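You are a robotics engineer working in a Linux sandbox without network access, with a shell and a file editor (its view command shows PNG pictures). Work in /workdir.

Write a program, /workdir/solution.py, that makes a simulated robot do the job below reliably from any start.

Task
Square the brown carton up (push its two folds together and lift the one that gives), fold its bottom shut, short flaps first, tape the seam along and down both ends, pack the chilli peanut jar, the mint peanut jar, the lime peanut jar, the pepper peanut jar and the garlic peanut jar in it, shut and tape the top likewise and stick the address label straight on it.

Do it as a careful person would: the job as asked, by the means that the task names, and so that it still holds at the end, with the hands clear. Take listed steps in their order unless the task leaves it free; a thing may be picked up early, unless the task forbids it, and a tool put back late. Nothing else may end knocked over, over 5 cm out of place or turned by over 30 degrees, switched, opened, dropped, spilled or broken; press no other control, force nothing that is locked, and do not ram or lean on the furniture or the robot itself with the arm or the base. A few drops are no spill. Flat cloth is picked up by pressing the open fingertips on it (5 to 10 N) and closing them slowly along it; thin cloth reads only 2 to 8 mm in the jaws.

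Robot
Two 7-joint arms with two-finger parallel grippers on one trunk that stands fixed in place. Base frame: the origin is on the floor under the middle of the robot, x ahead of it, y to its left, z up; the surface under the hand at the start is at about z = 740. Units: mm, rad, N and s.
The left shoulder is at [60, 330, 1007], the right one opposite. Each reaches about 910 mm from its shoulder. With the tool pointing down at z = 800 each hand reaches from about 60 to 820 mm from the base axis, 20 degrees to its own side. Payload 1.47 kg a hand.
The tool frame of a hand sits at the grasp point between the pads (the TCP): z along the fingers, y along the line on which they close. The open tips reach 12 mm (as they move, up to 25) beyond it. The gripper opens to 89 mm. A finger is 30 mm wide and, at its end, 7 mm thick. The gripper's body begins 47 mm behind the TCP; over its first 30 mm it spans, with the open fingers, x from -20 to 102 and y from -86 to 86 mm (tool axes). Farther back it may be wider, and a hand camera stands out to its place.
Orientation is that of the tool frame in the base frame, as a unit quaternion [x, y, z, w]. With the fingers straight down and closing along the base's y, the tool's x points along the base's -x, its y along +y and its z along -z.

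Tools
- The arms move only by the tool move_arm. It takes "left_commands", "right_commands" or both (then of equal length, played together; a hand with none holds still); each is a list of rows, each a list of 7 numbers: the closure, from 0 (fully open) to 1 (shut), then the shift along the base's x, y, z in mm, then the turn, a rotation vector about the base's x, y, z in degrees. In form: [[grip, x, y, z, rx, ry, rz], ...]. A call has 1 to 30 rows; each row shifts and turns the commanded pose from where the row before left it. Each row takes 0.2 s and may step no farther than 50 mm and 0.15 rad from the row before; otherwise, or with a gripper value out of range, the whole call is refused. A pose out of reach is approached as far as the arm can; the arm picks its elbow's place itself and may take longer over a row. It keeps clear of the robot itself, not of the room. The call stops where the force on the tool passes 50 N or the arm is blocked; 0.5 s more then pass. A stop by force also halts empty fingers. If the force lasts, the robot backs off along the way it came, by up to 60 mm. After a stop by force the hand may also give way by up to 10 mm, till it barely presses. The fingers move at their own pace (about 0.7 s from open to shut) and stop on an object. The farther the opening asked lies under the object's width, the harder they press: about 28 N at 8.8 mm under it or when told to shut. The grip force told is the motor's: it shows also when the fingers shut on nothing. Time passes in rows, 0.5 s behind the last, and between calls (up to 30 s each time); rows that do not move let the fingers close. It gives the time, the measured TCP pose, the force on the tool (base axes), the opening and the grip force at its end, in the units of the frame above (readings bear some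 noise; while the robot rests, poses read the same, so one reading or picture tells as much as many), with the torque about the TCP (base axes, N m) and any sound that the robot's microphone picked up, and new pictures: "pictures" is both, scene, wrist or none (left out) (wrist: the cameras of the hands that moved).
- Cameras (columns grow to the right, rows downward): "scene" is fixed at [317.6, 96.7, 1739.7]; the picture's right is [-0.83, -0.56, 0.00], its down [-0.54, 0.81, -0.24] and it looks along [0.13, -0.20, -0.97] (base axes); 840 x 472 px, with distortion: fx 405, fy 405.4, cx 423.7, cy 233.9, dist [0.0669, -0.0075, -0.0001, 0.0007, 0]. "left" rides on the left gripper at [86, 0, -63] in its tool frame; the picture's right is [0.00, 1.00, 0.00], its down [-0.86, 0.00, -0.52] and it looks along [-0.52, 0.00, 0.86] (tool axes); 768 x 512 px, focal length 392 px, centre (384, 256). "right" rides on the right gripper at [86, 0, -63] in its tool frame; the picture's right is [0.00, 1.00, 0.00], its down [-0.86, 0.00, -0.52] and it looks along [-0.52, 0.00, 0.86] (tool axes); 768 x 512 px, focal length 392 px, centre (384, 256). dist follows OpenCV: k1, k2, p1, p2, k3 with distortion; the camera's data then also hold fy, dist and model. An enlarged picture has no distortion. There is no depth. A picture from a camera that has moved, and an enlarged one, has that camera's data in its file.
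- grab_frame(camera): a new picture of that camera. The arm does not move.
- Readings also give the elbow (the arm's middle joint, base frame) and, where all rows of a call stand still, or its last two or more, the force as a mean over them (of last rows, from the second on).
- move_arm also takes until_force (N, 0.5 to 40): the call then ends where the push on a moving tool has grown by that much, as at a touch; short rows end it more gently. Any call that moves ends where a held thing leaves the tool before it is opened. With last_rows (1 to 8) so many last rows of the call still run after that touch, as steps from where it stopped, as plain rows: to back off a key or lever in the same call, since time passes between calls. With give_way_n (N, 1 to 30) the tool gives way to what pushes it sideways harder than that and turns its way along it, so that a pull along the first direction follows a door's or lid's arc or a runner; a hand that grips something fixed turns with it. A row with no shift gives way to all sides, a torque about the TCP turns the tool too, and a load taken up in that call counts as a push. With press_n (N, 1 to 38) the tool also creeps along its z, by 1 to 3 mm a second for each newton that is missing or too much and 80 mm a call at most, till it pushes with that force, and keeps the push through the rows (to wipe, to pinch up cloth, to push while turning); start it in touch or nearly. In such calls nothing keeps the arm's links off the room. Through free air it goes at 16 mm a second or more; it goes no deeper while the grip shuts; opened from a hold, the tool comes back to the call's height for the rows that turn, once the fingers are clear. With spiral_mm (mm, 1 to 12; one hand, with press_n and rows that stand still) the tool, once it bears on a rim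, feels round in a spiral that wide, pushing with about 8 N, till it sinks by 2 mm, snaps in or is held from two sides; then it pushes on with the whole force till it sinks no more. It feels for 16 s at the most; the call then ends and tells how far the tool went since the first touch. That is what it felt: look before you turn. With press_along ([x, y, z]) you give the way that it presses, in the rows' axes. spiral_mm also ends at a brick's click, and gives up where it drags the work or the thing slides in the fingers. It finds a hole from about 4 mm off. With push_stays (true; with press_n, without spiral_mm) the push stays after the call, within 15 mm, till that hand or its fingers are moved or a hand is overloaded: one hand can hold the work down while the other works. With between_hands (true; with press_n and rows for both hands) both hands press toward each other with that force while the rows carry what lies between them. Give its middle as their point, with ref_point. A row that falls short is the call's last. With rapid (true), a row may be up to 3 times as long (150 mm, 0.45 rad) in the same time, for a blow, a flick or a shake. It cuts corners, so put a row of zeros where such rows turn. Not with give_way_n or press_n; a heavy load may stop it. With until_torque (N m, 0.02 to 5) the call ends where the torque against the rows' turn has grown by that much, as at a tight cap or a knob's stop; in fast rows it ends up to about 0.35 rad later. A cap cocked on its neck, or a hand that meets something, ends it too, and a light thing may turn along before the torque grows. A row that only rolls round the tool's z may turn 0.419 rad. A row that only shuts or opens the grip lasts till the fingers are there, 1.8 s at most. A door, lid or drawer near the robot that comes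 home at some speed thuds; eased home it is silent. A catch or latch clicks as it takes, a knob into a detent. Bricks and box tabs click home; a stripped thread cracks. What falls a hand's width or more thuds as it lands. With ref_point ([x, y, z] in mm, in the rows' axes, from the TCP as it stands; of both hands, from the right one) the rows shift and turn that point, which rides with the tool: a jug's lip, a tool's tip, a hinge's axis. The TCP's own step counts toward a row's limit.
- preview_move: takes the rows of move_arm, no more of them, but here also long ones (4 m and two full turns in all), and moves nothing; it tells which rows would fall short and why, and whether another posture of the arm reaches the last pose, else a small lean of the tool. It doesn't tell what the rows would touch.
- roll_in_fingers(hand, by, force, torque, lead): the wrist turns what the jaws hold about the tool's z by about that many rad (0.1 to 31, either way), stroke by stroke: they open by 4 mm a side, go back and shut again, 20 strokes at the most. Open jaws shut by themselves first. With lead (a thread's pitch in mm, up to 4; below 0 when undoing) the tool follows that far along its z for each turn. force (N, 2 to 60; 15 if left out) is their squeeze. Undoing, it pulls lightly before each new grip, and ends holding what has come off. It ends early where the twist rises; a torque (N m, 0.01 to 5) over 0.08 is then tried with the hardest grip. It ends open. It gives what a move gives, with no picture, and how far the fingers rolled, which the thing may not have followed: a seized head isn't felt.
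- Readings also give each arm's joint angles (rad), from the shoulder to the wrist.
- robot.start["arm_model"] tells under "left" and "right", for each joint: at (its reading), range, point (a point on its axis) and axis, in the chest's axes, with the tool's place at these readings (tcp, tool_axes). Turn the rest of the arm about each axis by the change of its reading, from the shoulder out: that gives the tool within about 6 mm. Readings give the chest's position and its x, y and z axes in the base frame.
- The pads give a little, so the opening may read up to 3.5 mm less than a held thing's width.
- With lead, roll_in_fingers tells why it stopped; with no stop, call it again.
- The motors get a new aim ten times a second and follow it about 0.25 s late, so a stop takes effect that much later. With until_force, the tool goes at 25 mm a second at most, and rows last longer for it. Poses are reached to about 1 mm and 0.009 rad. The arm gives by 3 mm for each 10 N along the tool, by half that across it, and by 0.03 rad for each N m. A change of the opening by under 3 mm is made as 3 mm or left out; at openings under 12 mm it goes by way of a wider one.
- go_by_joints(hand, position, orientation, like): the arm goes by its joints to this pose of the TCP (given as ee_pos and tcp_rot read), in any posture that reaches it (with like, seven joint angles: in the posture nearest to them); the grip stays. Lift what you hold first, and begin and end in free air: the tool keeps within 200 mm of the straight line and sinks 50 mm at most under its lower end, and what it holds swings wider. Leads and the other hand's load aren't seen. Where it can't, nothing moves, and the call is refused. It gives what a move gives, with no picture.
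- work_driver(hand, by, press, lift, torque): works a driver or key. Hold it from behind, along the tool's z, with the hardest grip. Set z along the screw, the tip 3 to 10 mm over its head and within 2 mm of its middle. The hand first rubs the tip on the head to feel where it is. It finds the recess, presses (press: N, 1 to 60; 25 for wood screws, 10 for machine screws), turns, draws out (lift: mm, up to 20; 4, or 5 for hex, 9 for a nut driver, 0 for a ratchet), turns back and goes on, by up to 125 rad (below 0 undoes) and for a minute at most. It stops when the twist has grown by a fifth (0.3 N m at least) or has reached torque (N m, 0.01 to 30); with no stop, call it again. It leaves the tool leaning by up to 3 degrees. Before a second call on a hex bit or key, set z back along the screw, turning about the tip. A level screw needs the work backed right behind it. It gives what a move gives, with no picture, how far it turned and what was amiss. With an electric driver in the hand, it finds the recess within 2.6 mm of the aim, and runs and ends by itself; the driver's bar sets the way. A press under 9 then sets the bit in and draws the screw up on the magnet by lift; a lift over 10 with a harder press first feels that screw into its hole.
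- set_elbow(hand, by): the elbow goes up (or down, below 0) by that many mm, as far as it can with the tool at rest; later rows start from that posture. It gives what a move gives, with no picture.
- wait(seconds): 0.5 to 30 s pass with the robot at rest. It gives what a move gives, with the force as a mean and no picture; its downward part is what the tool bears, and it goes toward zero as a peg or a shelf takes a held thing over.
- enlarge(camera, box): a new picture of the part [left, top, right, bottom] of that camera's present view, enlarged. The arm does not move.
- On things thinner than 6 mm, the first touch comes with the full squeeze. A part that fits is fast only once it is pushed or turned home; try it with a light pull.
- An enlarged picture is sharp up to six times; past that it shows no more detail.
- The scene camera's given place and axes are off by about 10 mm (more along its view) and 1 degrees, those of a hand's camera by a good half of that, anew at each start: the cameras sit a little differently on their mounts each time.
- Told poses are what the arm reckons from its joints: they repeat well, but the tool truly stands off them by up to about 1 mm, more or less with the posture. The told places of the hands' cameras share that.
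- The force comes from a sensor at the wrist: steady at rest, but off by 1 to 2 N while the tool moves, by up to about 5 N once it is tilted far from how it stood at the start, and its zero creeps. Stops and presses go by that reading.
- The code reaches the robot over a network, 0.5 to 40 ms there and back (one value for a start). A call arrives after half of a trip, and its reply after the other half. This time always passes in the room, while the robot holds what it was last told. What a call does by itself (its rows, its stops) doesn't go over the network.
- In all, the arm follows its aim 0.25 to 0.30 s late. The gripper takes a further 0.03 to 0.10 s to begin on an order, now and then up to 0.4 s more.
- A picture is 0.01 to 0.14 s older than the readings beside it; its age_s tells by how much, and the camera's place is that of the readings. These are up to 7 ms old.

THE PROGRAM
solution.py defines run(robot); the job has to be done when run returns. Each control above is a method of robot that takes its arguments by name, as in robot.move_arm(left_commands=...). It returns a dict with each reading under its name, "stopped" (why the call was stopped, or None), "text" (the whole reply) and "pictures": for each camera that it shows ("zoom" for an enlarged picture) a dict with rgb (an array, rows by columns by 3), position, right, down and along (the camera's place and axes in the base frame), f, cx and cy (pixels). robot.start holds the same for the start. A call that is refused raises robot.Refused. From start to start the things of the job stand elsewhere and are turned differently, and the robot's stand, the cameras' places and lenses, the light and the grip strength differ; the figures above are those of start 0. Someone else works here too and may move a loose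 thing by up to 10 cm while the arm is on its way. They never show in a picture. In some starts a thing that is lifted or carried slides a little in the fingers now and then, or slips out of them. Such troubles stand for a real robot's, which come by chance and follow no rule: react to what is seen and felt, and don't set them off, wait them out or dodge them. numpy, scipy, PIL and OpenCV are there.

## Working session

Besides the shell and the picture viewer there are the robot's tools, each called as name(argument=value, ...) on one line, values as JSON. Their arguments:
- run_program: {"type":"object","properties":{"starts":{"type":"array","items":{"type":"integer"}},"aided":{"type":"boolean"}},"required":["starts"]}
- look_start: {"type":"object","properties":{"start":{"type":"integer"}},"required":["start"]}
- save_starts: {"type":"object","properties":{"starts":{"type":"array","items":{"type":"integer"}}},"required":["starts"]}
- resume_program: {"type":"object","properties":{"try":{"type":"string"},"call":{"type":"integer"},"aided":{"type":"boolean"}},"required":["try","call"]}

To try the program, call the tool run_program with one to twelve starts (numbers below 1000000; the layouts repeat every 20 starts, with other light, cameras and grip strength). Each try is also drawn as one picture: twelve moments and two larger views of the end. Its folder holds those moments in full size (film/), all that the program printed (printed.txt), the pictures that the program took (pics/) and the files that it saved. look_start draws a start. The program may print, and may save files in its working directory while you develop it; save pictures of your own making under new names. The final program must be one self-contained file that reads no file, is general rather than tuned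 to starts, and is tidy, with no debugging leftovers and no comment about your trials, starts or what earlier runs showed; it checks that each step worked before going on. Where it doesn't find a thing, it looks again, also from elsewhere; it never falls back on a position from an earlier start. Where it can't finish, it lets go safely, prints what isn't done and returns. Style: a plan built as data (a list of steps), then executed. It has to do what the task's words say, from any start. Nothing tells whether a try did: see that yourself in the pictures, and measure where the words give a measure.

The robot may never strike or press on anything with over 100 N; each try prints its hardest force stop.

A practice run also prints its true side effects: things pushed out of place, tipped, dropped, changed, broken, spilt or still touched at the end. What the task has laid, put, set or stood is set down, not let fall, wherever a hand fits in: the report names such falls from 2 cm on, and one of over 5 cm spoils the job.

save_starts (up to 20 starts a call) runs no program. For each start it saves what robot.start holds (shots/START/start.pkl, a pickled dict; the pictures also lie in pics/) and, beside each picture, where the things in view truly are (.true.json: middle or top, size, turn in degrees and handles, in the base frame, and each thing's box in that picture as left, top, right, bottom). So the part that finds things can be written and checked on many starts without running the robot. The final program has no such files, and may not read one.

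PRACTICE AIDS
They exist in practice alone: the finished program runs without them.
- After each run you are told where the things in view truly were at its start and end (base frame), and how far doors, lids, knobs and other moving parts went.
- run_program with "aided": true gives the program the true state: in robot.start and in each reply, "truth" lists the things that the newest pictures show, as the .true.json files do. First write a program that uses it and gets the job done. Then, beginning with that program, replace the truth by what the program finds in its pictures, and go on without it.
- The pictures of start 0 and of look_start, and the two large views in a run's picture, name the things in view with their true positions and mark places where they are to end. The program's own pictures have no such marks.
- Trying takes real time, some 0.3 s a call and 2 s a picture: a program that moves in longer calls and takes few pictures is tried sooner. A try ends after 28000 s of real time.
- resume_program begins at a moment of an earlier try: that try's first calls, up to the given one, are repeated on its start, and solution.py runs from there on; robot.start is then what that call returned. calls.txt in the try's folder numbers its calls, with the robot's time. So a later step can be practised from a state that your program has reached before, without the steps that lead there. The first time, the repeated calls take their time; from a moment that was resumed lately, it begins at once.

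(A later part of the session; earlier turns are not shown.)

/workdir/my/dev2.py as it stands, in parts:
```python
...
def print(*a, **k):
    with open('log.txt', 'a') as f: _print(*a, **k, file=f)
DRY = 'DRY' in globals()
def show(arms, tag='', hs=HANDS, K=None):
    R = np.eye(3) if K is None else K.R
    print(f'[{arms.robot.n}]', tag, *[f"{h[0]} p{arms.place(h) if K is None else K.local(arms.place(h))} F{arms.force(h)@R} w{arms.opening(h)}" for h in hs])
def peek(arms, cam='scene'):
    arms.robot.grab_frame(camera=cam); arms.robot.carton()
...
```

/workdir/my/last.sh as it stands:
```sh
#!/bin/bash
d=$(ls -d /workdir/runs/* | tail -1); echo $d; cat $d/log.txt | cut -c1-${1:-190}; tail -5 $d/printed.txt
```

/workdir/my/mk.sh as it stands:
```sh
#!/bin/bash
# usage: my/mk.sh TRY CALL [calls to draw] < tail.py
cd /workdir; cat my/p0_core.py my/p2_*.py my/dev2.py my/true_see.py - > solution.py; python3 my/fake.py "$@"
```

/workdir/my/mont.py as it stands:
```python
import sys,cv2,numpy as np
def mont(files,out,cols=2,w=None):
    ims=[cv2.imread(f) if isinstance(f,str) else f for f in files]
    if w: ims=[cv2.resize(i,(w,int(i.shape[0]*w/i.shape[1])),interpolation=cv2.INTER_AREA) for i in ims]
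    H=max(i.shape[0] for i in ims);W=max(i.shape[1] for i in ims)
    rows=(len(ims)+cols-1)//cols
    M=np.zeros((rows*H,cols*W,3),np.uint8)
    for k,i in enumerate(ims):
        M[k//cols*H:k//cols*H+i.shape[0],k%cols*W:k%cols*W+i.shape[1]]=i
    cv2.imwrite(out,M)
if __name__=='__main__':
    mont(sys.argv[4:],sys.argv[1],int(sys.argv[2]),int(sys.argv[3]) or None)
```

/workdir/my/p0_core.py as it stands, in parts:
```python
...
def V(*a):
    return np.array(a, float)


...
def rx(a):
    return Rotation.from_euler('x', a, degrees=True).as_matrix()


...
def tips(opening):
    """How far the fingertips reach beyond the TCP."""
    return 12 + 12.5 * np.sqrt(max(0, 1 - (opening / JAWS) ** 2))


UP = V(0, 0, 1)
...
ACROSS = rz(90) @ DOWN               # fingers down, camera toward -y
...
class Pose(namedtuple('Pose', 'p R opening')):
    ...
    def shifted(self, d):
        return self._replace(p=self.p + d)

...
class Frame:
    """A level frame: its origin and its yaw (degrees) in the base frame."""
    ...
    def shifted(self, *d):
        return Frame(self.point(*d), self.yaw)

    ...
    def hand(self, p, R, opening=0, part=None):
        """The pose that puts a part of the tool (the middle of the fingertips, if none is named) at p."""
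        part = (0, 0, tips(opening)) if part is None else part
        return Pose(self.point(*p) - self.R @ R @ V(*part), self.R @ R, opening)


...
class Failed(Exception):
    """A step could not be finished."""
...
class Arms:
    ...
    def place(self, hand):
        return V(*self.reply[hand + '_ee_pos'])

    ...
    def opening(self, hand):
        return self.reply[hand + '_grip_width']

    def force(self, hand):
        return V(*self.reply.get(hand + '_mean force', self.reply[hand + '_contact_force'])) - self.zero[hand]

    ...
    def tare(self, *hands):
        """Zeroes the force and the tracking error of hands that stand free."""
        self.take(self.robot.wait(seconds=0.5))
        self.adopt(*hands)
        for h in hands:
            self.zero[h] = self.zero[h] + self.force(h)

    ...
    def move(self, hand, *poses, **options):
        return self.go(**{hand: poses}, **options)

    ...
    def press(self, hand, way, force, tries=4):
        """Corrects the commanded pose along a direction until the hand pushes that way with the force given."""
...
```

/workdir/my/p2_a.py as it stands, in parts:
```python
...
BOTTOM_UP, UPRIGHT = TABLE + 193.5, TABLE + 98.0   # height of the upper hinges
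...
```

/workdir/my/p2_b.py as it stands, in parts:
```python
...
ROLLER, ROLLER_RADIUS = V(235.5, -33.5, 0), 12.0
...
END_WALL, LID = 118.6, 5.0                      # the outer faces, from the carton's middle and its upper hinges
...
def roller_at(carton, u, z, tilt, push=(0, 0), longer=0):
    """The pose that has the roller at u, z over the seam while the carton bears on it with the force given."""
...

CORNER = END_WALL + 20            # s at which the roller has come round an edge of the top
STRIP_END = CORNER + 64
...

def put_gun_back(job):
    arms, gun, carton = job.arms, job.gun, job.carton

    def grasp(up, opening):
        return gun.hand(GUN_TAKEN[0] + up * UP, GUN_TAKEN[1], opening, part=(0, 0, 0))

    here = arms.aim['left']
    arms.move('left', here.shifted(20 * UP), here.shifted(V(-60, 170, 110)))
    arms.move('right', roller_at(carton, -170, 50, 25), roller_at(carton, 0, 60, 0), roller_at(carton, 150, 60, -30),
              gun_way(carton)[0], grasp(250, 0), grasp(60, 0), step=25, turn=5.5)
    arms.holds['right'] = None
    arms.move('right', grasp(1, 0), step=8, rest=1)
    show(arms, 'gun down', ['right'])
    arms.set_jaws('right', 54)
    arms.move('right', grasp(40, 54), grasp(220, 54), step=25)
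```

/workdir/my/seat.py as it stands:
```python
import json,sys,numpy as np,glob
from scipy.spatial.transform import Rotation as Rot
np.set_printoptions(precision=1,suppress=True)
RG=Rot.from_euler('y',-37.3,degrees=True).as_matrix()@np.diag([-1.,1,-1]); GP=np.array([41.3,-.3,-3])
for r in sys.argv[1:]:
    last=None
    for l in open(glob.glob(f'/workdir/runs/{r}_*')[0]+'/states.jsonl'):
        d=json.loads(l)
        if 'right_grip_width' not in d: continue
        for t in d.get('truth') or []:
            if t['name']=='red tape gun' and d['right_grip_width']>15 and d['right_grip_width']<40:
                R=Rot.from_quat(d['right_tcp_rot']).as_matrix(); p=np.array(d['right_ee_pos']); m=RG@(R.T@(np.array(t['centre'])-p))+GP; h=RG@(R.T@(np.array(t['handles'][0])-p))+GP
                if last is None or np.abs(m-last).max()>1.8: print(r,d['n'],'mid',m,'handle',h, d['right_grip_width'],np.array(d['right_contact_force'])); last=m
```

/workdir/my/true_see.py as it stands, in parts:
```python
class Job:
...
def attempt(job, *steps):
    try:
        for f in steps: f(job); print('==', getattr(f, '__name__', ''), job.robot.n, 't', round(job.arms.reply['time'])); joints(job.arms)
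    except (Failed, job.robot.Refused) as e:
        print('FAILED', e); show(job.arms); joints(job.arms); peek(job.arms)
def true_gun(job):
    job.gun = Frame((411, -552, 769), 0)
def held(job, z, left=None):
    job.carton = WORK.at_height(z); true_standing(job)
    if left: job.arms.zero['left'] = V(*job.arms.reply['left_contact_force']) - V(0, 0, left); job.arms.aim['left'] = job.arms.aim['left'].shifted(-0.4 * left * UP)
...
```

View /workdir/my/a.png

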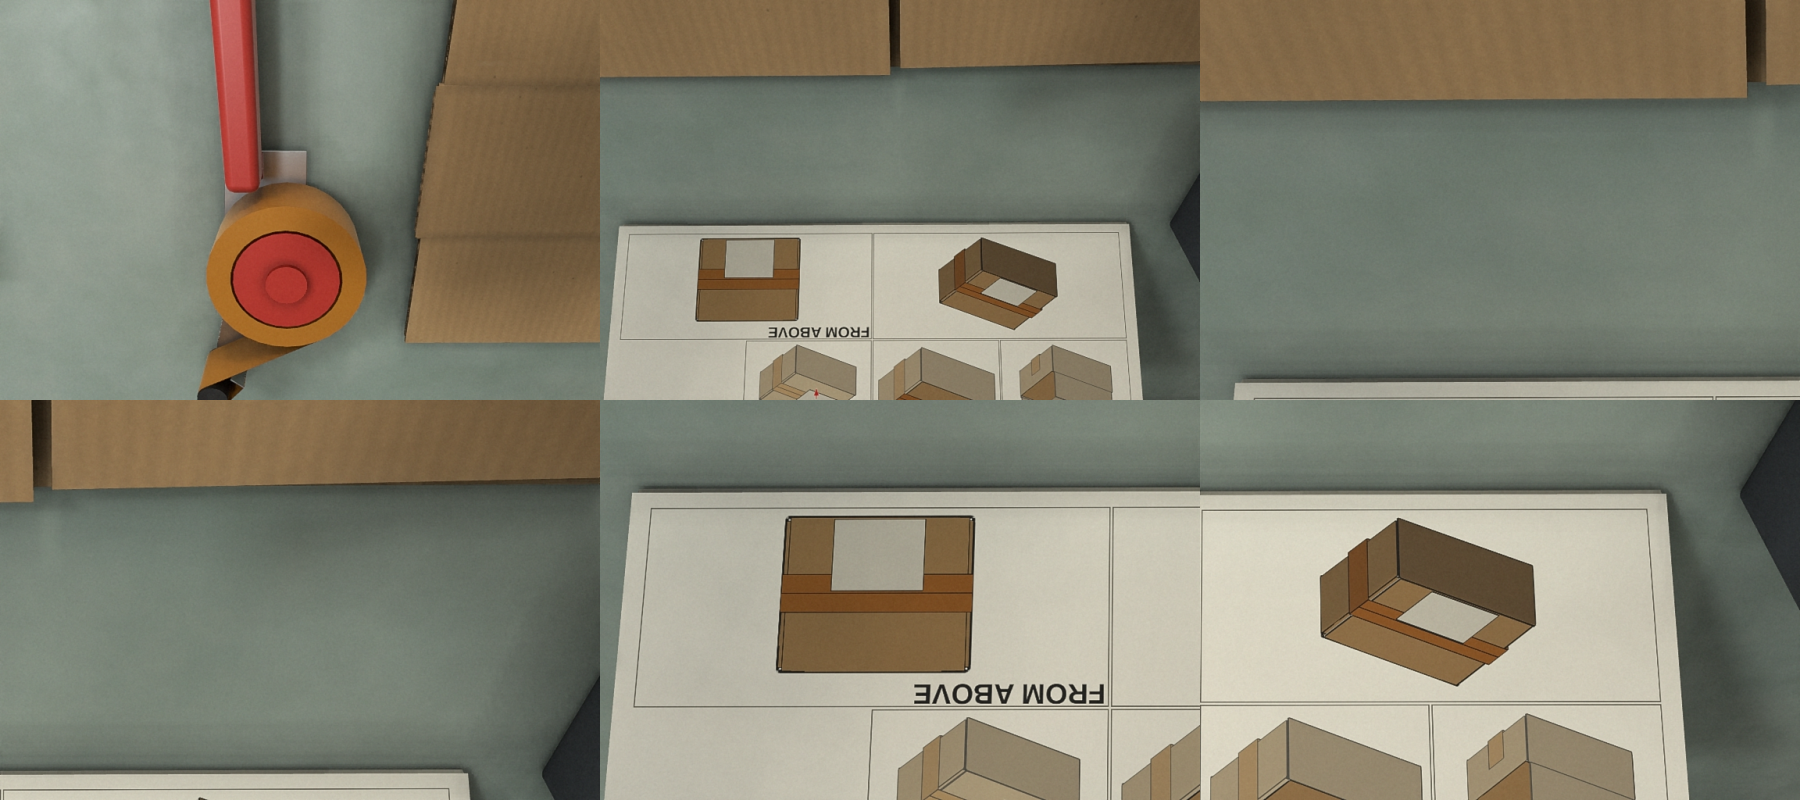

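```bash
cd /workdir; python3 - <<'EOF'
s=open('my/p2_b.py').read()
a=s.index('CORNER = END_WALL + 20'); b=s.index('def put_gun_back')
new='''FAR, TOP, NEAR = V(1, 0), V(0, 1), V(-1, 0)     # the outward normals (u, z) of the three faces that take tape


class Roller:
    """Rolls the gun over the carton's faces. What it feels corrects the gun's length and the carton's place."""

    def __init__(self, arms, carton):
        self.arms, self.carton = arms, carton
        self.longer, self.off = 0.0, np.zeros(3)

    def pose(self, face, at, force=0, gap=0, tilt=None):
        """The roller on a face, at a place u along the top or z down an end."""
        spot = V(at, LID) if face is TOP else V(face[0] * END_WALL, at)
        if tilt is None:
            tilt = np.interp(at, [-END_WALL, -80, 0], [28, 15, 0]) if face is TOP else -37 if face is FAR else 73
        middle = spot + (ROLLER_RADIUS + gap) * face
        return roller_at(self.carton.shifted(*self.off), *middle, tilt, force * face, self.longer)

    def hop(self, *poses):
        self.arms.move('right', *poses, step=12, turn=5)

    def roll(self, face, *stations, force=6.5):
        """Returns once the roller presses at the last station."""
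        for _ in range(8):
            self.arms.move('right', *[self.pose(face, at, force) for at in stations], step=6, turn=3, rest=1)
            felt = (self.arms.force('right') @ self.carton.R)[::2] @ face
            print('[%d] at %.0f felt %.1f longer %.1f' % (self.arms.robot.n, stations[-1], felt, self.longer), self.off, self.arms.force('right') @ self.carton.R, self.arms.opening('right'), 'left', self.arms.force('left') @ self.carton.R)
            if DRY: return
            excess = np.clip((felt - force) * (1.2 if face is FAR else 0.5), -3.5, 4)
            if face is TOP:
                self.longer += excess
                self.off[0] += 0.73 * excess
            else:
                self.off[0] += face[0] * excess
            if felt > 0.7 * force:
                return
            stations = stations[-1:]
        raise Failed('the roller does not meet the carton')


def brace(job):
    arms, carton = job.arms, job.carton

    def finger(z):
        return carton.hand((-40, 66, z), rx(-42) @ ACROSS, part=(-15, 0, tips(0)))

    arms.move('left', arms.aim['left'].shifted(20 * UP), finger(25), finger(8), step=15)
    arms.tare('left')
    arms.move('left', finger(-5), step=4, rest=2)
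    arms.press('left', -UP, 22)


'''
open('my/p2_b.py','w').write(s[:a]+new+s[b:])
EOF
my/mk.sh 049_start15 272 <<'EOF'
def test(job):
    arms, carton = job.arms, job.carton
    r = Roller(arms, carton)
    arms.press('left', -UP, 22)
    arms.move('right', r.pose(FAR, -28, gap=14), step=20, turn=5)
    arms.tare('right'); peek(arms)
    for z in (-28, -34, -40, -46, -52, -58, -46, -40, -34, -28, -15, -2): r.roll(FAR, z)
    r.hop(r.pose(FAR, -2, gap=4), r.pose(FAR, LID + 20, gap=0, tilt=-30), r.pose(TOP, END_WALL - 8, gap=10))
    show(arms, 'hopped', K=carton)
    arms.tare('right')
    r.roll(TOP, END_WALL - 8, force=3); r.roll(TOP, END_WALL - 8)
    r.roll(TOP, 80); r.roll(TOP, 45); peek(arms)
    brace(job)
    for u, v in ((35, 8), (25, 13), (15, 18), (5, 23), (-5, 28), (-15, 33)):
        r.hop(r.pose(TOP, u + 10, gap=3)); r.off[1] = -v; r.hop(r.pose(TOP, u + 10, gap=3))
        r.roll(TOP, u + 10, u)
        arms.robot.grab_frame(camera='left')
    r.hop(r.pose(TOP, -15, gap=3)); r.off[1] = 0; r.hop(r.pose(TOP, -30, gap=3))
    r.roll(TOP, -30); r.roll(TOP, -50); r.roll(TOP, -80); r.roll(TOP, -END_WALL + 8)
    r.hop(r.pose(TOP, -END_WALL + 8, gap=5), r.pose(TOP, -END_WALL - 16, gap=2, tilt=50), r.pose(NEAR, -4, gap=8))
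    arms.tare('right')
    r.roll(NEAR, -4, force=3)
    for z in (-4, -16, -28, -34, -40, -46, -52, -58): r.roll(NEAR, z)
    for gap in (5, 10, 15, 20, 25, 30, 40):
        r.hop(r.pose(NEAR, -45, gap=gap)); show(arms, 'gap %d' % gap, ['right'], K=carton)
    peek(arms, 'left')
def run(robot):
    job = Job(robot); held(job, UPRIGHT, 18); true_gun(job); job.gun = Frame((418, -551, 769), 0)
    attempt(job, take_gun, test)
EOF
```

```text
dry ok 90 calls 104 s {'left': array([-0.1,  1. ,  0.9,  1.4,  0. ,  1.1, -1.8]), 'right': array([-0. , -1.7,  1.9,  2.5,  0.7,  0.3, -0.1])}
```

```bash
cd /workdir; sed -i 's/self.off\[0\] += 0.73 \* excess/self.off[0] -= 0.6 * excess/' my/p2_b.py solution.py; grep -n "0.6 \* excess" solution.py
```

```text
532:                self.off[0] -= 0.6 * excess
```

resume_program(try="049_start15", call=272, aided=true)

```text
start 15: the program ran to its end; ended at 641 s after 88 calls; force stops 0; side effects: carton back top is still touched; tape gun is still touched; picture: runs/056_start15/film.png
truly, at the start (base frame, mm): brown carton middle [475.0, -125.0, 742.0], turned -90.0 degrees; chilli peanut jar middle [373.0, 166.0, 788.0], turned -99.0 degrees; brown carton inside top [430.0, -125.0, 838.0], turned -90.0 degrees; mint peanut jar middle [419.0, 74.0, 788.0], turned -90.0 degrees; lime peanut jar middle [465.0, 166.0, 788.0], turned -81.0 degrees; pepper peanut jar middle [511.0, 74.0, 788.0], turned -99.0 degrees; garlic peanut jar middle [557.0, 166.0, 788.0], turned -90.0 degrees; address label middle [669.0, 85.0, 815.0], turned -90.0 degrees; brown carton left bottom flap middle [380.0, -105.0, 749.0], turned to 0.0 degrees (shut 90.0, open 0.0); brown carton front bottom flap middle [376.0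, -125.0, 742.0], turned to 0.0 degrees (shut 90.0, open 0.0); brown carton left wall middle [475.0, -105.0, 749.0], turned to 2.0 degrees (shut 90.0, open 0.0); jar board middle [465.0, 120.0, 745.0], turned -90.0 degrees; brown carton back bottom flap middle [376.0, -315.0, 752.0], turned to 0.0 degrees (shut 90.0, open 0.0); brown carton back wall middle [475.0, -315.0, 752.0], turned to 178.0 degrees (shut 90.0, open 0.0); brown carton left top flap middle [570.0, -105.0, 749.0], turned to 0.0 degrees (shut 90.0, open 0.0); brown carton front top flap middle [574.0, -125.0, 742.0], turned to 0.0 degrees (shut 90.0, open 0.0)
truly, at the end (base frame, mm): brown carton middle [433.0, -225.0, 792.0], turned 139.0 degrees; mint peanut jar middle [493.0, -145.0, 783.0], turned 167.0 degrees; lime peanut jar middle [398.0, 96.0, 788.0], turned -82.0 degrees; address label middle [669.0, 85.0, 815.0], turned -90.0 degrees; brown carton back top flap middle [525.0, -112.0, 843.0], turned to 90.2 degrees (shut 90.0, open 0.0); brown carton right top flap middle [445.0, -104.0, 839.0], turned to 90.0 degrees (shut 90.0, open 0.0); red tape gun middle [277.0, 38.0, 881.0], turned -42.0 degrees; brown carton back wall middle [557.0, -76.0, 792.0], turned to 92.0 degrees (shut 90.0, open 0.0); brown carton front top flap middle [465.0, -189.0, 843.0], turned to 90.2 degrees (shut 90.0, open 0.0); brown carton right wall middle [408.0, -73.0, 792.0], turned to 88.0 degrees (shut 90.0, open 0.0); brown carton left top flap middle [546.0, -197.0, 839.0], turned to 90.0 degrees (shut 90.0, open 0.0); brown carton left wall middle [583.0, -228.0, 792.0], turned to 88.0 degrees (shut 90.0, open 0.0); jar board middle [465.0, 120.0, 745.0], turned -90.0 degrees; label feeder middle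 [695.0, 85.0, 777.0], turned -90.0 degrees; leaflet middle [845.0, -220.0, 873.0], turned -90.0 degrees
truly, parts that move: brown carton left bottom flap turns from 90 (shut) to 0 (open) degrees: 0 at the start, 0 to 0 on the way, 0 at the end; brown carton front bottom flap turns from 90 (shut) to 0 (open) degrees: 0 at the start, 0 to 90 on the way, 90 at the end; brown carton left wall turns from 90 (shut) to 0 (open) degrees: 2 at the start, 2 to 88 on the way, 88 at the end; brown carton back bottom flap turns from 90 (shut) to 0 (open) degrees: 0 at the start, 0 to 0 on the way, 0 at the end; brown carton back wall turns from 90 (shut) to 0 (open) degrees: 178 at the start, 92 to 178 on the way, 92 at the end; brown carton left top flap turns from 90 (shut) to 0 (open) degrees: 0 at the start, 0 to 90 on the way, 90 at the end; brown carton front top flap turns from 90 (shut) to 0 (open) degrees: 0 at the start, 0 to 90.3 on the way, 90.2 at the end; brown carton right top flap turns from 90 (shut) to 0 (open) degrees: 90 at the start, 90 to 90 on the way, 90 at the end
```

```bash
cd /workdir; my/last.sh 150; python3 my/seat.py $(ls runs | tail -1)
```

```text
/workdir/runs/056_start15
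   [1] carton [433, -225, 792] yaw 139 tilt 90  Fb=90 Bt=90 Ft=90 Lt=90 Rt=90 Bw=92 Lw=88 Rw=88
   true [ 496.4 -152.   792. ] -41.0 expected [ 510. -148.  838.] -42
   swing right [-0.38, -0.26, -0.19, 2.43, 0.3, 0.63, 2.35] [-0.31, -0.26, -0.25, 2.43, 0.27, 0.63, 2.38]
[7] gun r p[ 464.  -550.7  829.6] F[ 0.  -0.  -4.3] w21.9
== take_gun 9 t 546
   q [0.27, 0.42, 0.65, 1.98, -0.5, 0.61, -1.1] [-0.09, 0.85, -0.51, 1.11, 1.41, 1.67, -1.2]
   [13] carton [433, -225, 792] yaw 139 tilt 90  Fb=90 Bt=90 Ft=90 Lt=90 Rt=90 Bw=92 Lw=88 Rw=88
   [14 move_arm] heard: rip
[14] at -28 felt 3.6 longer 0.0 [0. 0. 0.] [ 3.6  0.2 -0. ] 21.9 left [ 0.5 -0.1 20.2]
[15] at -28 felt 5.1 longer 0.0 [-3.5  0.   0. ] [ 5.1 -0.1  0.3] 21.9 left [ 0.3 -0.3 20.2]
   [16 move_arm] heard: rip
[16] at -34 felt 6.3 longer 0.0 [-5.2  0.   0. ] [6.3 0.3 0.8] 22.5 left [ 0.3 -0.1 20.4]
[17] at -40 felt 6.5 longer 0.0 [-5.5  0.   0. ] [6.5 0.1 0.4] 22.5 left [ 0.6 -0.1 20.4]
   [18 move_arm] heard: snap, rip
[18] at -46 felt 5.9 longer 0.0 [-5.5  0.   0. ] [ 5.9 -0.1  0.4] 22.5 left [ 0.7 -0.5 19.7]
[19] at -52 felt 6.6 longer 0.0 [-6.2  0.   0. ] [6.6 0.3 0.6] 22.5 left [ 1.  -0.5 19.8]
   [20 move_arm] heard: rip
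[20] at -58 felt 5.9 longer 0.0 [-6.1  0.   0. ] [5.9 0.2 0.6] 22.5 left [ 0.6 -0.4 20.3]
[21] at -46 felt 5.8 longer 0.0 [-6.8  0.   0. ] [ 5.8  0.  -0.7] 22.5 left [ 0.6 -0.3 20.3]
   [22 move_arm] heard: snap, rip
[22] at -40 felt 6.3 longer 0.0 [-7.6  0.   0. ] [ 6.3 -0.1 -0.5] 22.8 left [ 0.3 -0.2 20.2]
[23] at -34 felt 6.5 longer 0.0 [-7.8  0.   0. ] [ 6.5  0.1 -0.6] 22.8 left [ 0.5 -0.1 20. ]
   [24 move_arm] heard: rip
[24] at -28 felt 6.3 longer 0.0 [-7.9  0.   0. ] [ 6.3  0.1 -0.3] 22.8 left [ 0.5 -0.4 20.3]
[25] at -15 felt 6.7 longer 0.0 [-8.2  0.   0. ] [ 6.7 -0.  -0.7] 22.8 left [ 0.5 -0.2 20. ]
   [26 move_arm] heard: rip
[26] at -2 felt 6.8 longer 0.0 [-8.  0.  0.] [6.8 0.2 0.1] 22.8 left [ 0.5 -0.4 20.1]
[27] hopped l p[-67.1 -12.8  30.1] F[ 0.5 -0.6 20.4] w0.0 r p[137.5   3.  220.8] F[ 0.9 -0.7 -0.2] w21.9
   [29 move_arm] heard: rip
[29] at 111 felt 6.5 longer 0.0 [-7.7  0.   0. ] [0.6 0.5 6.5] 21.9 left [ 1.2 -0.5 19.9]
[30] at 111 felt 7.0 longer 1.7 [-8.7  0.   0. ] [0.3 0.4 7. ] 21.9 left [ 1.4 -0.5 19.6]
   [31 move_arm] heard: rip
[31] at 80 felt 7.1 longer 2.0 [-8.9  0.   0. ] [0.9 0.1 7.1] 21.9 left [ 1.5 -0.5 19.5]
   [32 move_arm] heard: rip
[32] at 45 felt 6.7 longer 2.3 [-9.1  0.   0. ] [1.  0.  6.7] 21.9 left [ 1.4 -0.5 19.7]
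   [33] carton [433, -225, 792] yaw 139 tilt 90  Fb=90 Bt=90 Ft=90 Lt=90 Rt=90 Bw=92 Lw=88 Rw=88
[39] at 35 felt 4.9 longer 2.4 [-9.1 -8.   0. ] [ 0.5 -0.   4.9] 21.9 left [-6.8  0.3 19.3]
[43] at 25 felt 7.7 longer 1.6 [ -8.6 -13.    0. ] [ 1.1 -0.2  7.7] 21.9 left [-6.3  0.2 19.2]
[47] at 15 felt 7.9 longer 2.2 [ -9. -18.   0.] [0.8 0.1 7.9] 21.9 left [-6.2  0.2 19. ]
[51] at 5 felt 7.0 longer 2.9 [ -9.4 -23.    0. ] [ 1.1 -0.2  7. ] 21.9 left [-6.3  0.2 19.2]
[55] at -5 felt 6.8 longer 3.1 [ -9.6 -28.    0. ] [0.6 0.3 6.8] 21.9 left [-6.4  0.2 19.1]
[59] at -15 felt 8.1 longer 3.3 [ -9.7 -33.    0. ] [ 1.1 -0.   8.1] 21.9 left [-6.3  0.2 19.1]
   [63 move_arm] heard: snap, rip
[63] at -30 felt 7.6 longer 4.1 [-10.1   0.    0. ] [-0.3 -0.8  7.6] 21.9 left [-6.2  0.2 18.8]
   [64 move_arm] heard: rip
[64] at -50 felt 6.9 longer 4.6 [-10.5   0.    0. ] [0.3 0.5 6.9] 21.9 left [-6.1  0.1 19.1]
   [65 move_arm] heard: rip
[65] at -80 felt 7.1 longer 4.8 [-10.6   0.    0. ] [0.6 0.2 7.1] 21.9 left [-6.4  0.1 19.1]
   [66 move_arm] heard: rip
[66] at -111 felt -0.2 longer 5.1 [-10.8   0.    0. ] [ 0.4 -0.1 -0.2] 21.9 left [-6.3 -0.  19. ]
[67] at -111 felt 1.2 longer 1.8 [-8.8  0.   0. ] [-2.7 -0.3  1.2] 21.9 left [-6.1 -0.1 19.2]
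[68] at -111 felt 4.4 longer -0.9 [-7.2  0.   0. ] [-4.5 -0.5  4.4] 21.9 left [-6.1  0.  19.1]
[69] at -111 felt 5.8 longer -1.9 [-6.5  0.   0. ] [-4.9 -0.8  5.8] 21.9 left [-5.9 -0.  18.9]
[72] at -4 felt 3.2 longer -2.3 [-6.3  0.   0. ] [-3.2 -0.3  0.3] 21.9 left [-5.9 -0.1 18.9]
   [73 move_arm] heard: rip
[73] at -4 felt 5.1 longer -2.3 [-6.4  0.   0. ] [-5.1 -0.5  0.1] 22.5 left [-5.9 -0.1 18.7]
   [74 move_arm] heard: rip
[74] at -16 felt 6.0 longer -2.3 [-5.7  0.   0. ] [-6.  -0.1  0.6] 22.5 left [-5.7 -0.  18.8]
[75] at -28 felt 5.8 longer -2.3 [-5.5  0.   0. ] [-5.8 -0.3  1. ] 22.5 left [-5.9 -0.1 18.7]
   [76 move_arm] heard: rip
[76] at -34 felt 6.7 longer -2.3 [-5.1  0.   0. ] [-6.7 -0.1  0.6] 22.5 left [-5.7 -0.2 18.6]
[77] at -40 felt 6.0 longer -2.3 [-5.2  0.   0. ] [-6.   0.1  0.8] 22.5 left [-5.7 -0.2 18.8]
   [78 move_arm] heard: snap, rip
[78] at -46 felt 5.9 longer -2.3 [-5.  0.  0.] [-5.9 -0.1  0.6] 22.5 left [-5.7  0.1 18.9]
[79] at -52 felt 5.6 longer -2.3 [-4.7  0.   0. ] [-5.6  0.1  0.4] 22.5 left [-5.7 -0.  18.8]
   [80 move_arm] heard: rip
[80] at -58 felt 6.9 longer -2.3 [-4.2  0.   0. ] [-6.9 -0.1  1. ] 22.5 left [-5.6  0.  18.8]
[81] gap 5 r p[-313.2    3.7   43.1] F[0.  0.2 0.2] w22.5
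[82] gap 10 r p[-319.7    3.1   43.1] F[0.1 0.  0.3] w22.5
[83] gap 15 r p[-323.7    3.5   43.6] F[-0.1 -0.  -0.1] w22.5
[84] gap 20 r p[-328.5    2.9   43.2] F[-0.1  0.   0. ] w22.5
[85] gap 25 r p[-333.8    3.3   42.7] F[0.  0.  0.2] w22.5
[86] gap 30 r p[-338.6    3.3   43.2] F[-0.2 -0.   0.1] w22.5
[87] gap 40 r p[-349.     3.7   44. ] F[0.1 0.1 0.2] w22.5
   [88] carton [433, -225, 792] yaw 139 tilt 90  Fb=90 Bt=90 Ft=90 Lt=90 Rt=90 Bw=92 Lw=88 Rw=88
== test 88 t 641
   q [-0.15, 0.91, 0.92, 1.49, 0.06, 1.11, -1.76] [0.06, -1.71, 1.9, 2.57, 0.7, 0.39, -0.06]Traceback (most recent call last):
  File "/workdir/my/seat.py", line 7, in <module>
    for l in open(glob.glob(f'/workdir/runs/{r}_*')[0]+'/states.jsonl'):
                  ~~~~~~~~~~~~~~~~~~~~~~~~~~~~~~~~~^^^
IndexError: list index out of range
```

```bash
cd /workdir; cat my/seat.py; python3 my/seat.py 056; ls runs/056_start15/pics/*.png; python3 my/mont.py my/a.png 3 640 runs/056_start15/pics/*_left.png runs/056_start15/pics/*_scene.png
```

```text
import json,sys,numpy as np,glob
from scipy.spatial.transform import Rotation as Rot
np.set_printoptions(precision=1,suppress=True)
RG=Rot.from_euler('y',-37.3,degrees=True).as_matrix()@np.diag([-1.,1,-1]); GP=np.array([41.3,-.3,-3])
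for r in sys.argv[1:]:
    last=None
    for l in open(glob.glob(f'/workdir/runs/{r}_*')[0]+'/states.jsonl'):
        d=json.loads(l)
        if 'right_grip_width' not in d: continue
        for t in d.get('truth') or []:
            if t['name']=='red tape gun' and d['right_grip_width']>15 and d['right_grip_width']<40:
                R=Rot.from_quat(d['right_tcp_rot']).as_matrix(); p=np.array(d['right_ee_pos']); m=RG@(R.T@(np.array(t['centre'])-p))+GP; h=RG@(R.T@(np.array(t['handles'][0])-p))+GP
                if last is None or np.abs(m-last).max()>1.8: print(r,d['n'],'mid',m,'handle',h, d['right_grip_width'],np.array(d['right_contact_force'])); last=m
056 6 mid [89.3 16.5  7.4] handle [ -2.2  -0.1 -14.4] 21.9 [ 0.8 -1.1 -0.1]
056 7 mid [93.9 17.2  0.7] handle [0.5 0.5 0. ] 21.9 [ 0.4 -0.6 -4.2]
056 22 mid [93.7 19.5  1.4] handle [ 0.3 -0.4 -0.4] 22.8 [ 5.5 -4.4 -3.3]
056 27 mid [94.1 17.6  1.3] handle [1.1 0.1 0.6] 21.9 [ 1.  -1.3 -3. ]
056 46 mid [97.7 17.2  1.4] handle [4.8 0.5 0. ] 21.9 [ 0.6 -0.8 -3.5]
runs/056_start15/pics/328_scene.png
runs/056_start15/pics/340_scene.png
runs/056_start15/pics/360_scene.png
runs/056_start15/pics/367_left.png
runs/056_start15/pics/371_left.png
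runs/056_start15/pics/375_left.png
runs/056_start15/pics/379_left.png
runs/056_start15/pics/383_left.png
runs/056_start15/pics/387_left.png
runs/056_start15/pics/417_left.png
```

View /workdir/my/a.png

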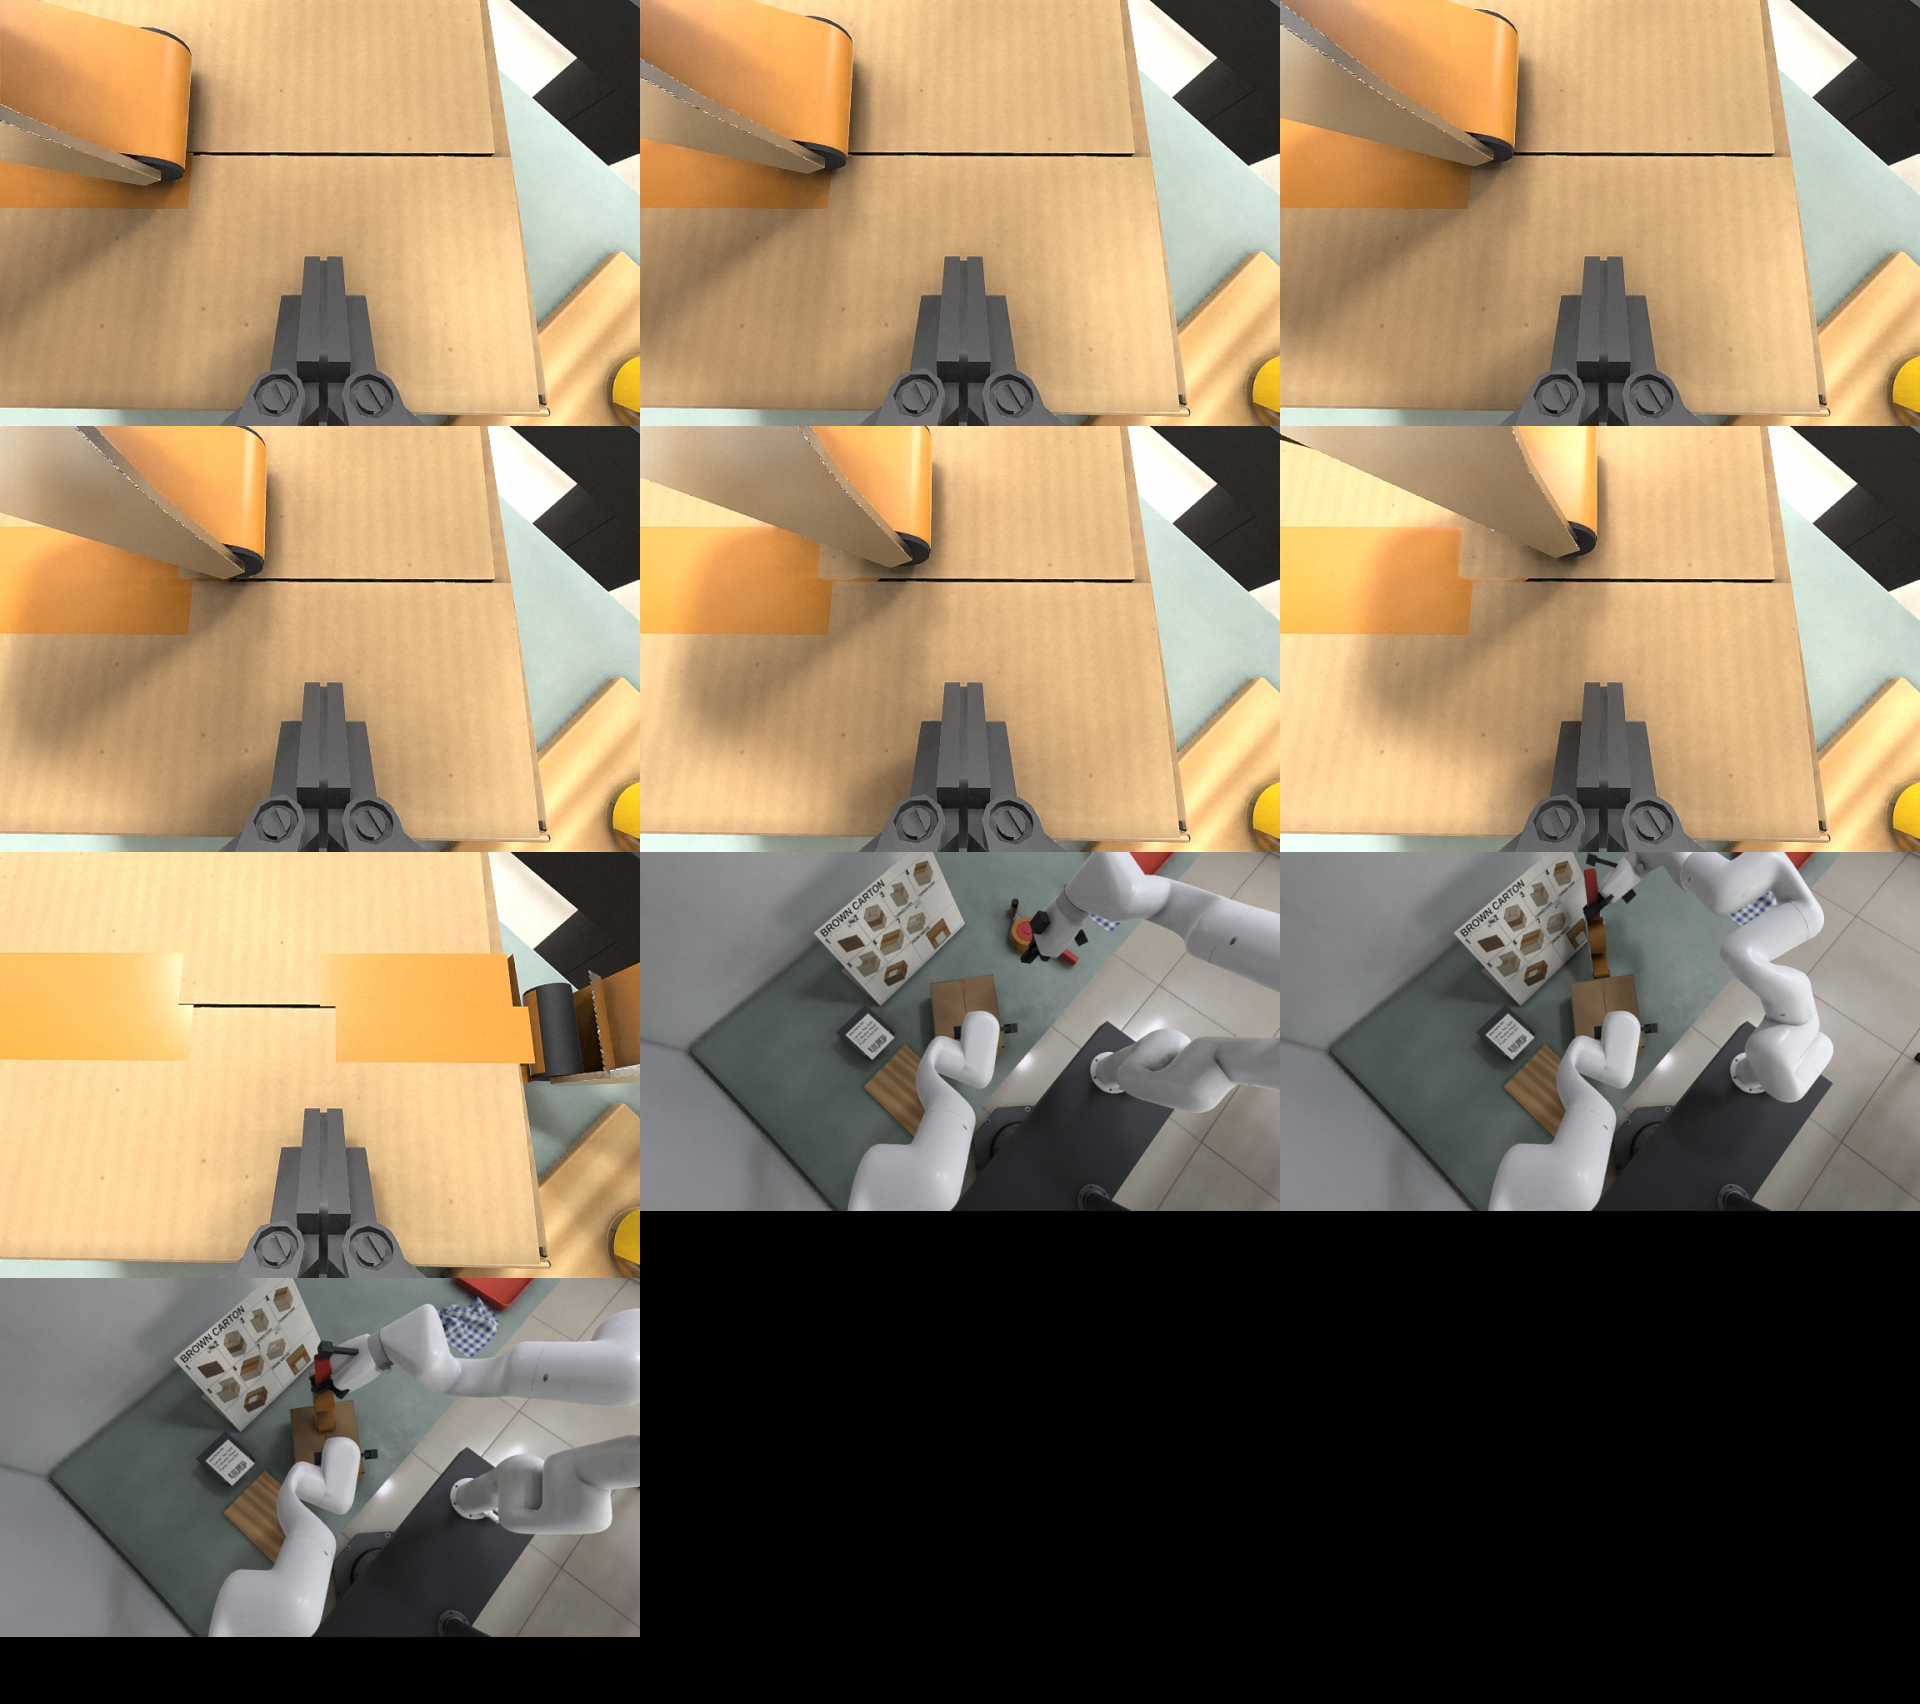

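```bash
cd /workdir; python3 - <<'EOF'
import json,glob,collections
for f in sorted(glob.glob('runs/*/states.jsonl')):
    seq=[]
    for l in open(f):
        d=json.loads(l)
        for t in d.get('truth') or []:
            if t['name']=='brown carton left wall':
                if not seq or seq[-1]!=t['now']: seq.append(t['now'])
    if len(seq)>1 or (seq and seq[0] not in (88.0,2.0)): print(f[5:16],seq[-9:])
EOF
ls runs/04[4-9]*/pics/*left.png runs/05*/pics/*left.png
```

```text
009_start15 [2.0, 2.1, 2.2, 2.3, 14.9, 15.4]
010_start15 [2.0, 2.1, 2.2, 2.3, 2.6, 2.8, 2.0]
011_start15 [2.0, 2.1, 2.2, 2.3]
012_start15 [2.0, 2.1, 2.2, 2.0, 2.1]
013_start15 [2.0, 8.5, 2.0, 8.7, 2.0, 7.5, 2.0, 7.9, 2.0]
019_start15 [71.1, 83.1, 95.0, 102.2, 112.1, 122.1, 133.3, 76.7, 65.5]
020_start15 [115.0, 70.6, 63.1, 63.0]
021_start15 [133.5, 86.0, 68.6, 135.0, 115.2, 134.9, 126.6, 135.0]
022_start15 [71.9, 83.4, 94.0, 90.6, 99.2, 99.5, 100.0, 100.3, 27.6]
023_start15 [90.5, 29.8, 24.9, 25.1, 25.3, 25.4, 25.3, 25.2, 25.0]
024_start15 [91.0, 88.6, 87.7, 87.1, 86.6, 86.4, 86.3, 86.4, 85.8]
025_start15 [85.8]
026_start15 [85.8, 82.5, 82.4, 82.8, 83.7, 84.8, 86.4, 88.0]
027_start15 [74.8, 76.6, 77.8, 79.8, 79.4, 82.2, 82.0, 81.7, 78.2]
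028_start15 [85.8]
029_start15 [86.4, 85.6, 89.4, 89.2, 89.3, 89.0, 88.7, 88.6, 88.0]
030_start15 [85.6, 89.4, 89.3, 89.2, 89.3, 88.0]
033_start15 [89.8, 89.9, 90.0, 89.9]
036_start15 [86.4, 87.4, 87.0, 90.5, 90.9, 90.8, 89.2, 88.0]
040_start15 [91.8, 91.7, 89.5, 89.4, 87.7, 87.9, 87.4, 87.6, 71.6]
041_start15 [86.9, 87.3, 87.1, 90.1, 90.2, 89.1, 84.7, 87.3, 88.0]
042_start15 [88.0, 88.3, 88.6, 89.1]
runs/044_start15/pics/169_left.png
runs/045_start15/pics/165_left.png
runs/046_start15/pics/162_left.png
runs/047_start15/pics/164_left.png
runs/048_start15/pics/202_left.png
runs/049_start15/pics/215_left.png
runs/049_start15/pics/301_left.png
runs/050_start15/pics/328_left.png
runs/051_start15/pics/329_left.png
runs/053_start15/pics/364_left.png
runs/053_start15/pics/366_left.png
runs/054_start15/pics/338_left.png
runs/056_start15/pics/367_left.png
runs/056_start15/pics/371_left.png
runs/056_start15/pics/375_left.png
runs/056_start15/pics/379_left.png
runs/056_start15/pics/383_left.png
runs/056_start15/pics/387_left.png
runs/056_start15/pics/417_left.png
```

```bash
cd /workdir; python3 my/mont.py my/a.png 2 640 runs/050_start15/pics/328_left.png runs/054_start15/pics/338_left.png runs/054_start15/pics/330_right.png runs/054_start15/pics/336_right.png; cat my/gun.py | head -60
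```

```text
ROL=V(235.5,-33.5,0); GP=V(41.3,-0.3,-3); RG=ry(-37.3)@DOWN
def gun_at(P,G,g=GP,Rg=RG): return (np.array(P,float)+G@(g-ROL),G@Rg)
def GT(t): return np.stack([V(sind(t),0,-cosd(t)),V(cosd(t),0,sind(t)),V(0,-1,0)],1)
def pressed(K,x,z,t,fu=0,fz=0,y=0):
    l=GT(t)@(ROL-GP); l[1]=0; n=unit(np.cross(l,V(0,1,0))); F=V(fu,0,fz); d=1.5*(F@n)*n+0.55*F
    return gun_at(K.c+K.R@V(x-d[0],y,z-d[2]),K.R@GT(t))
```

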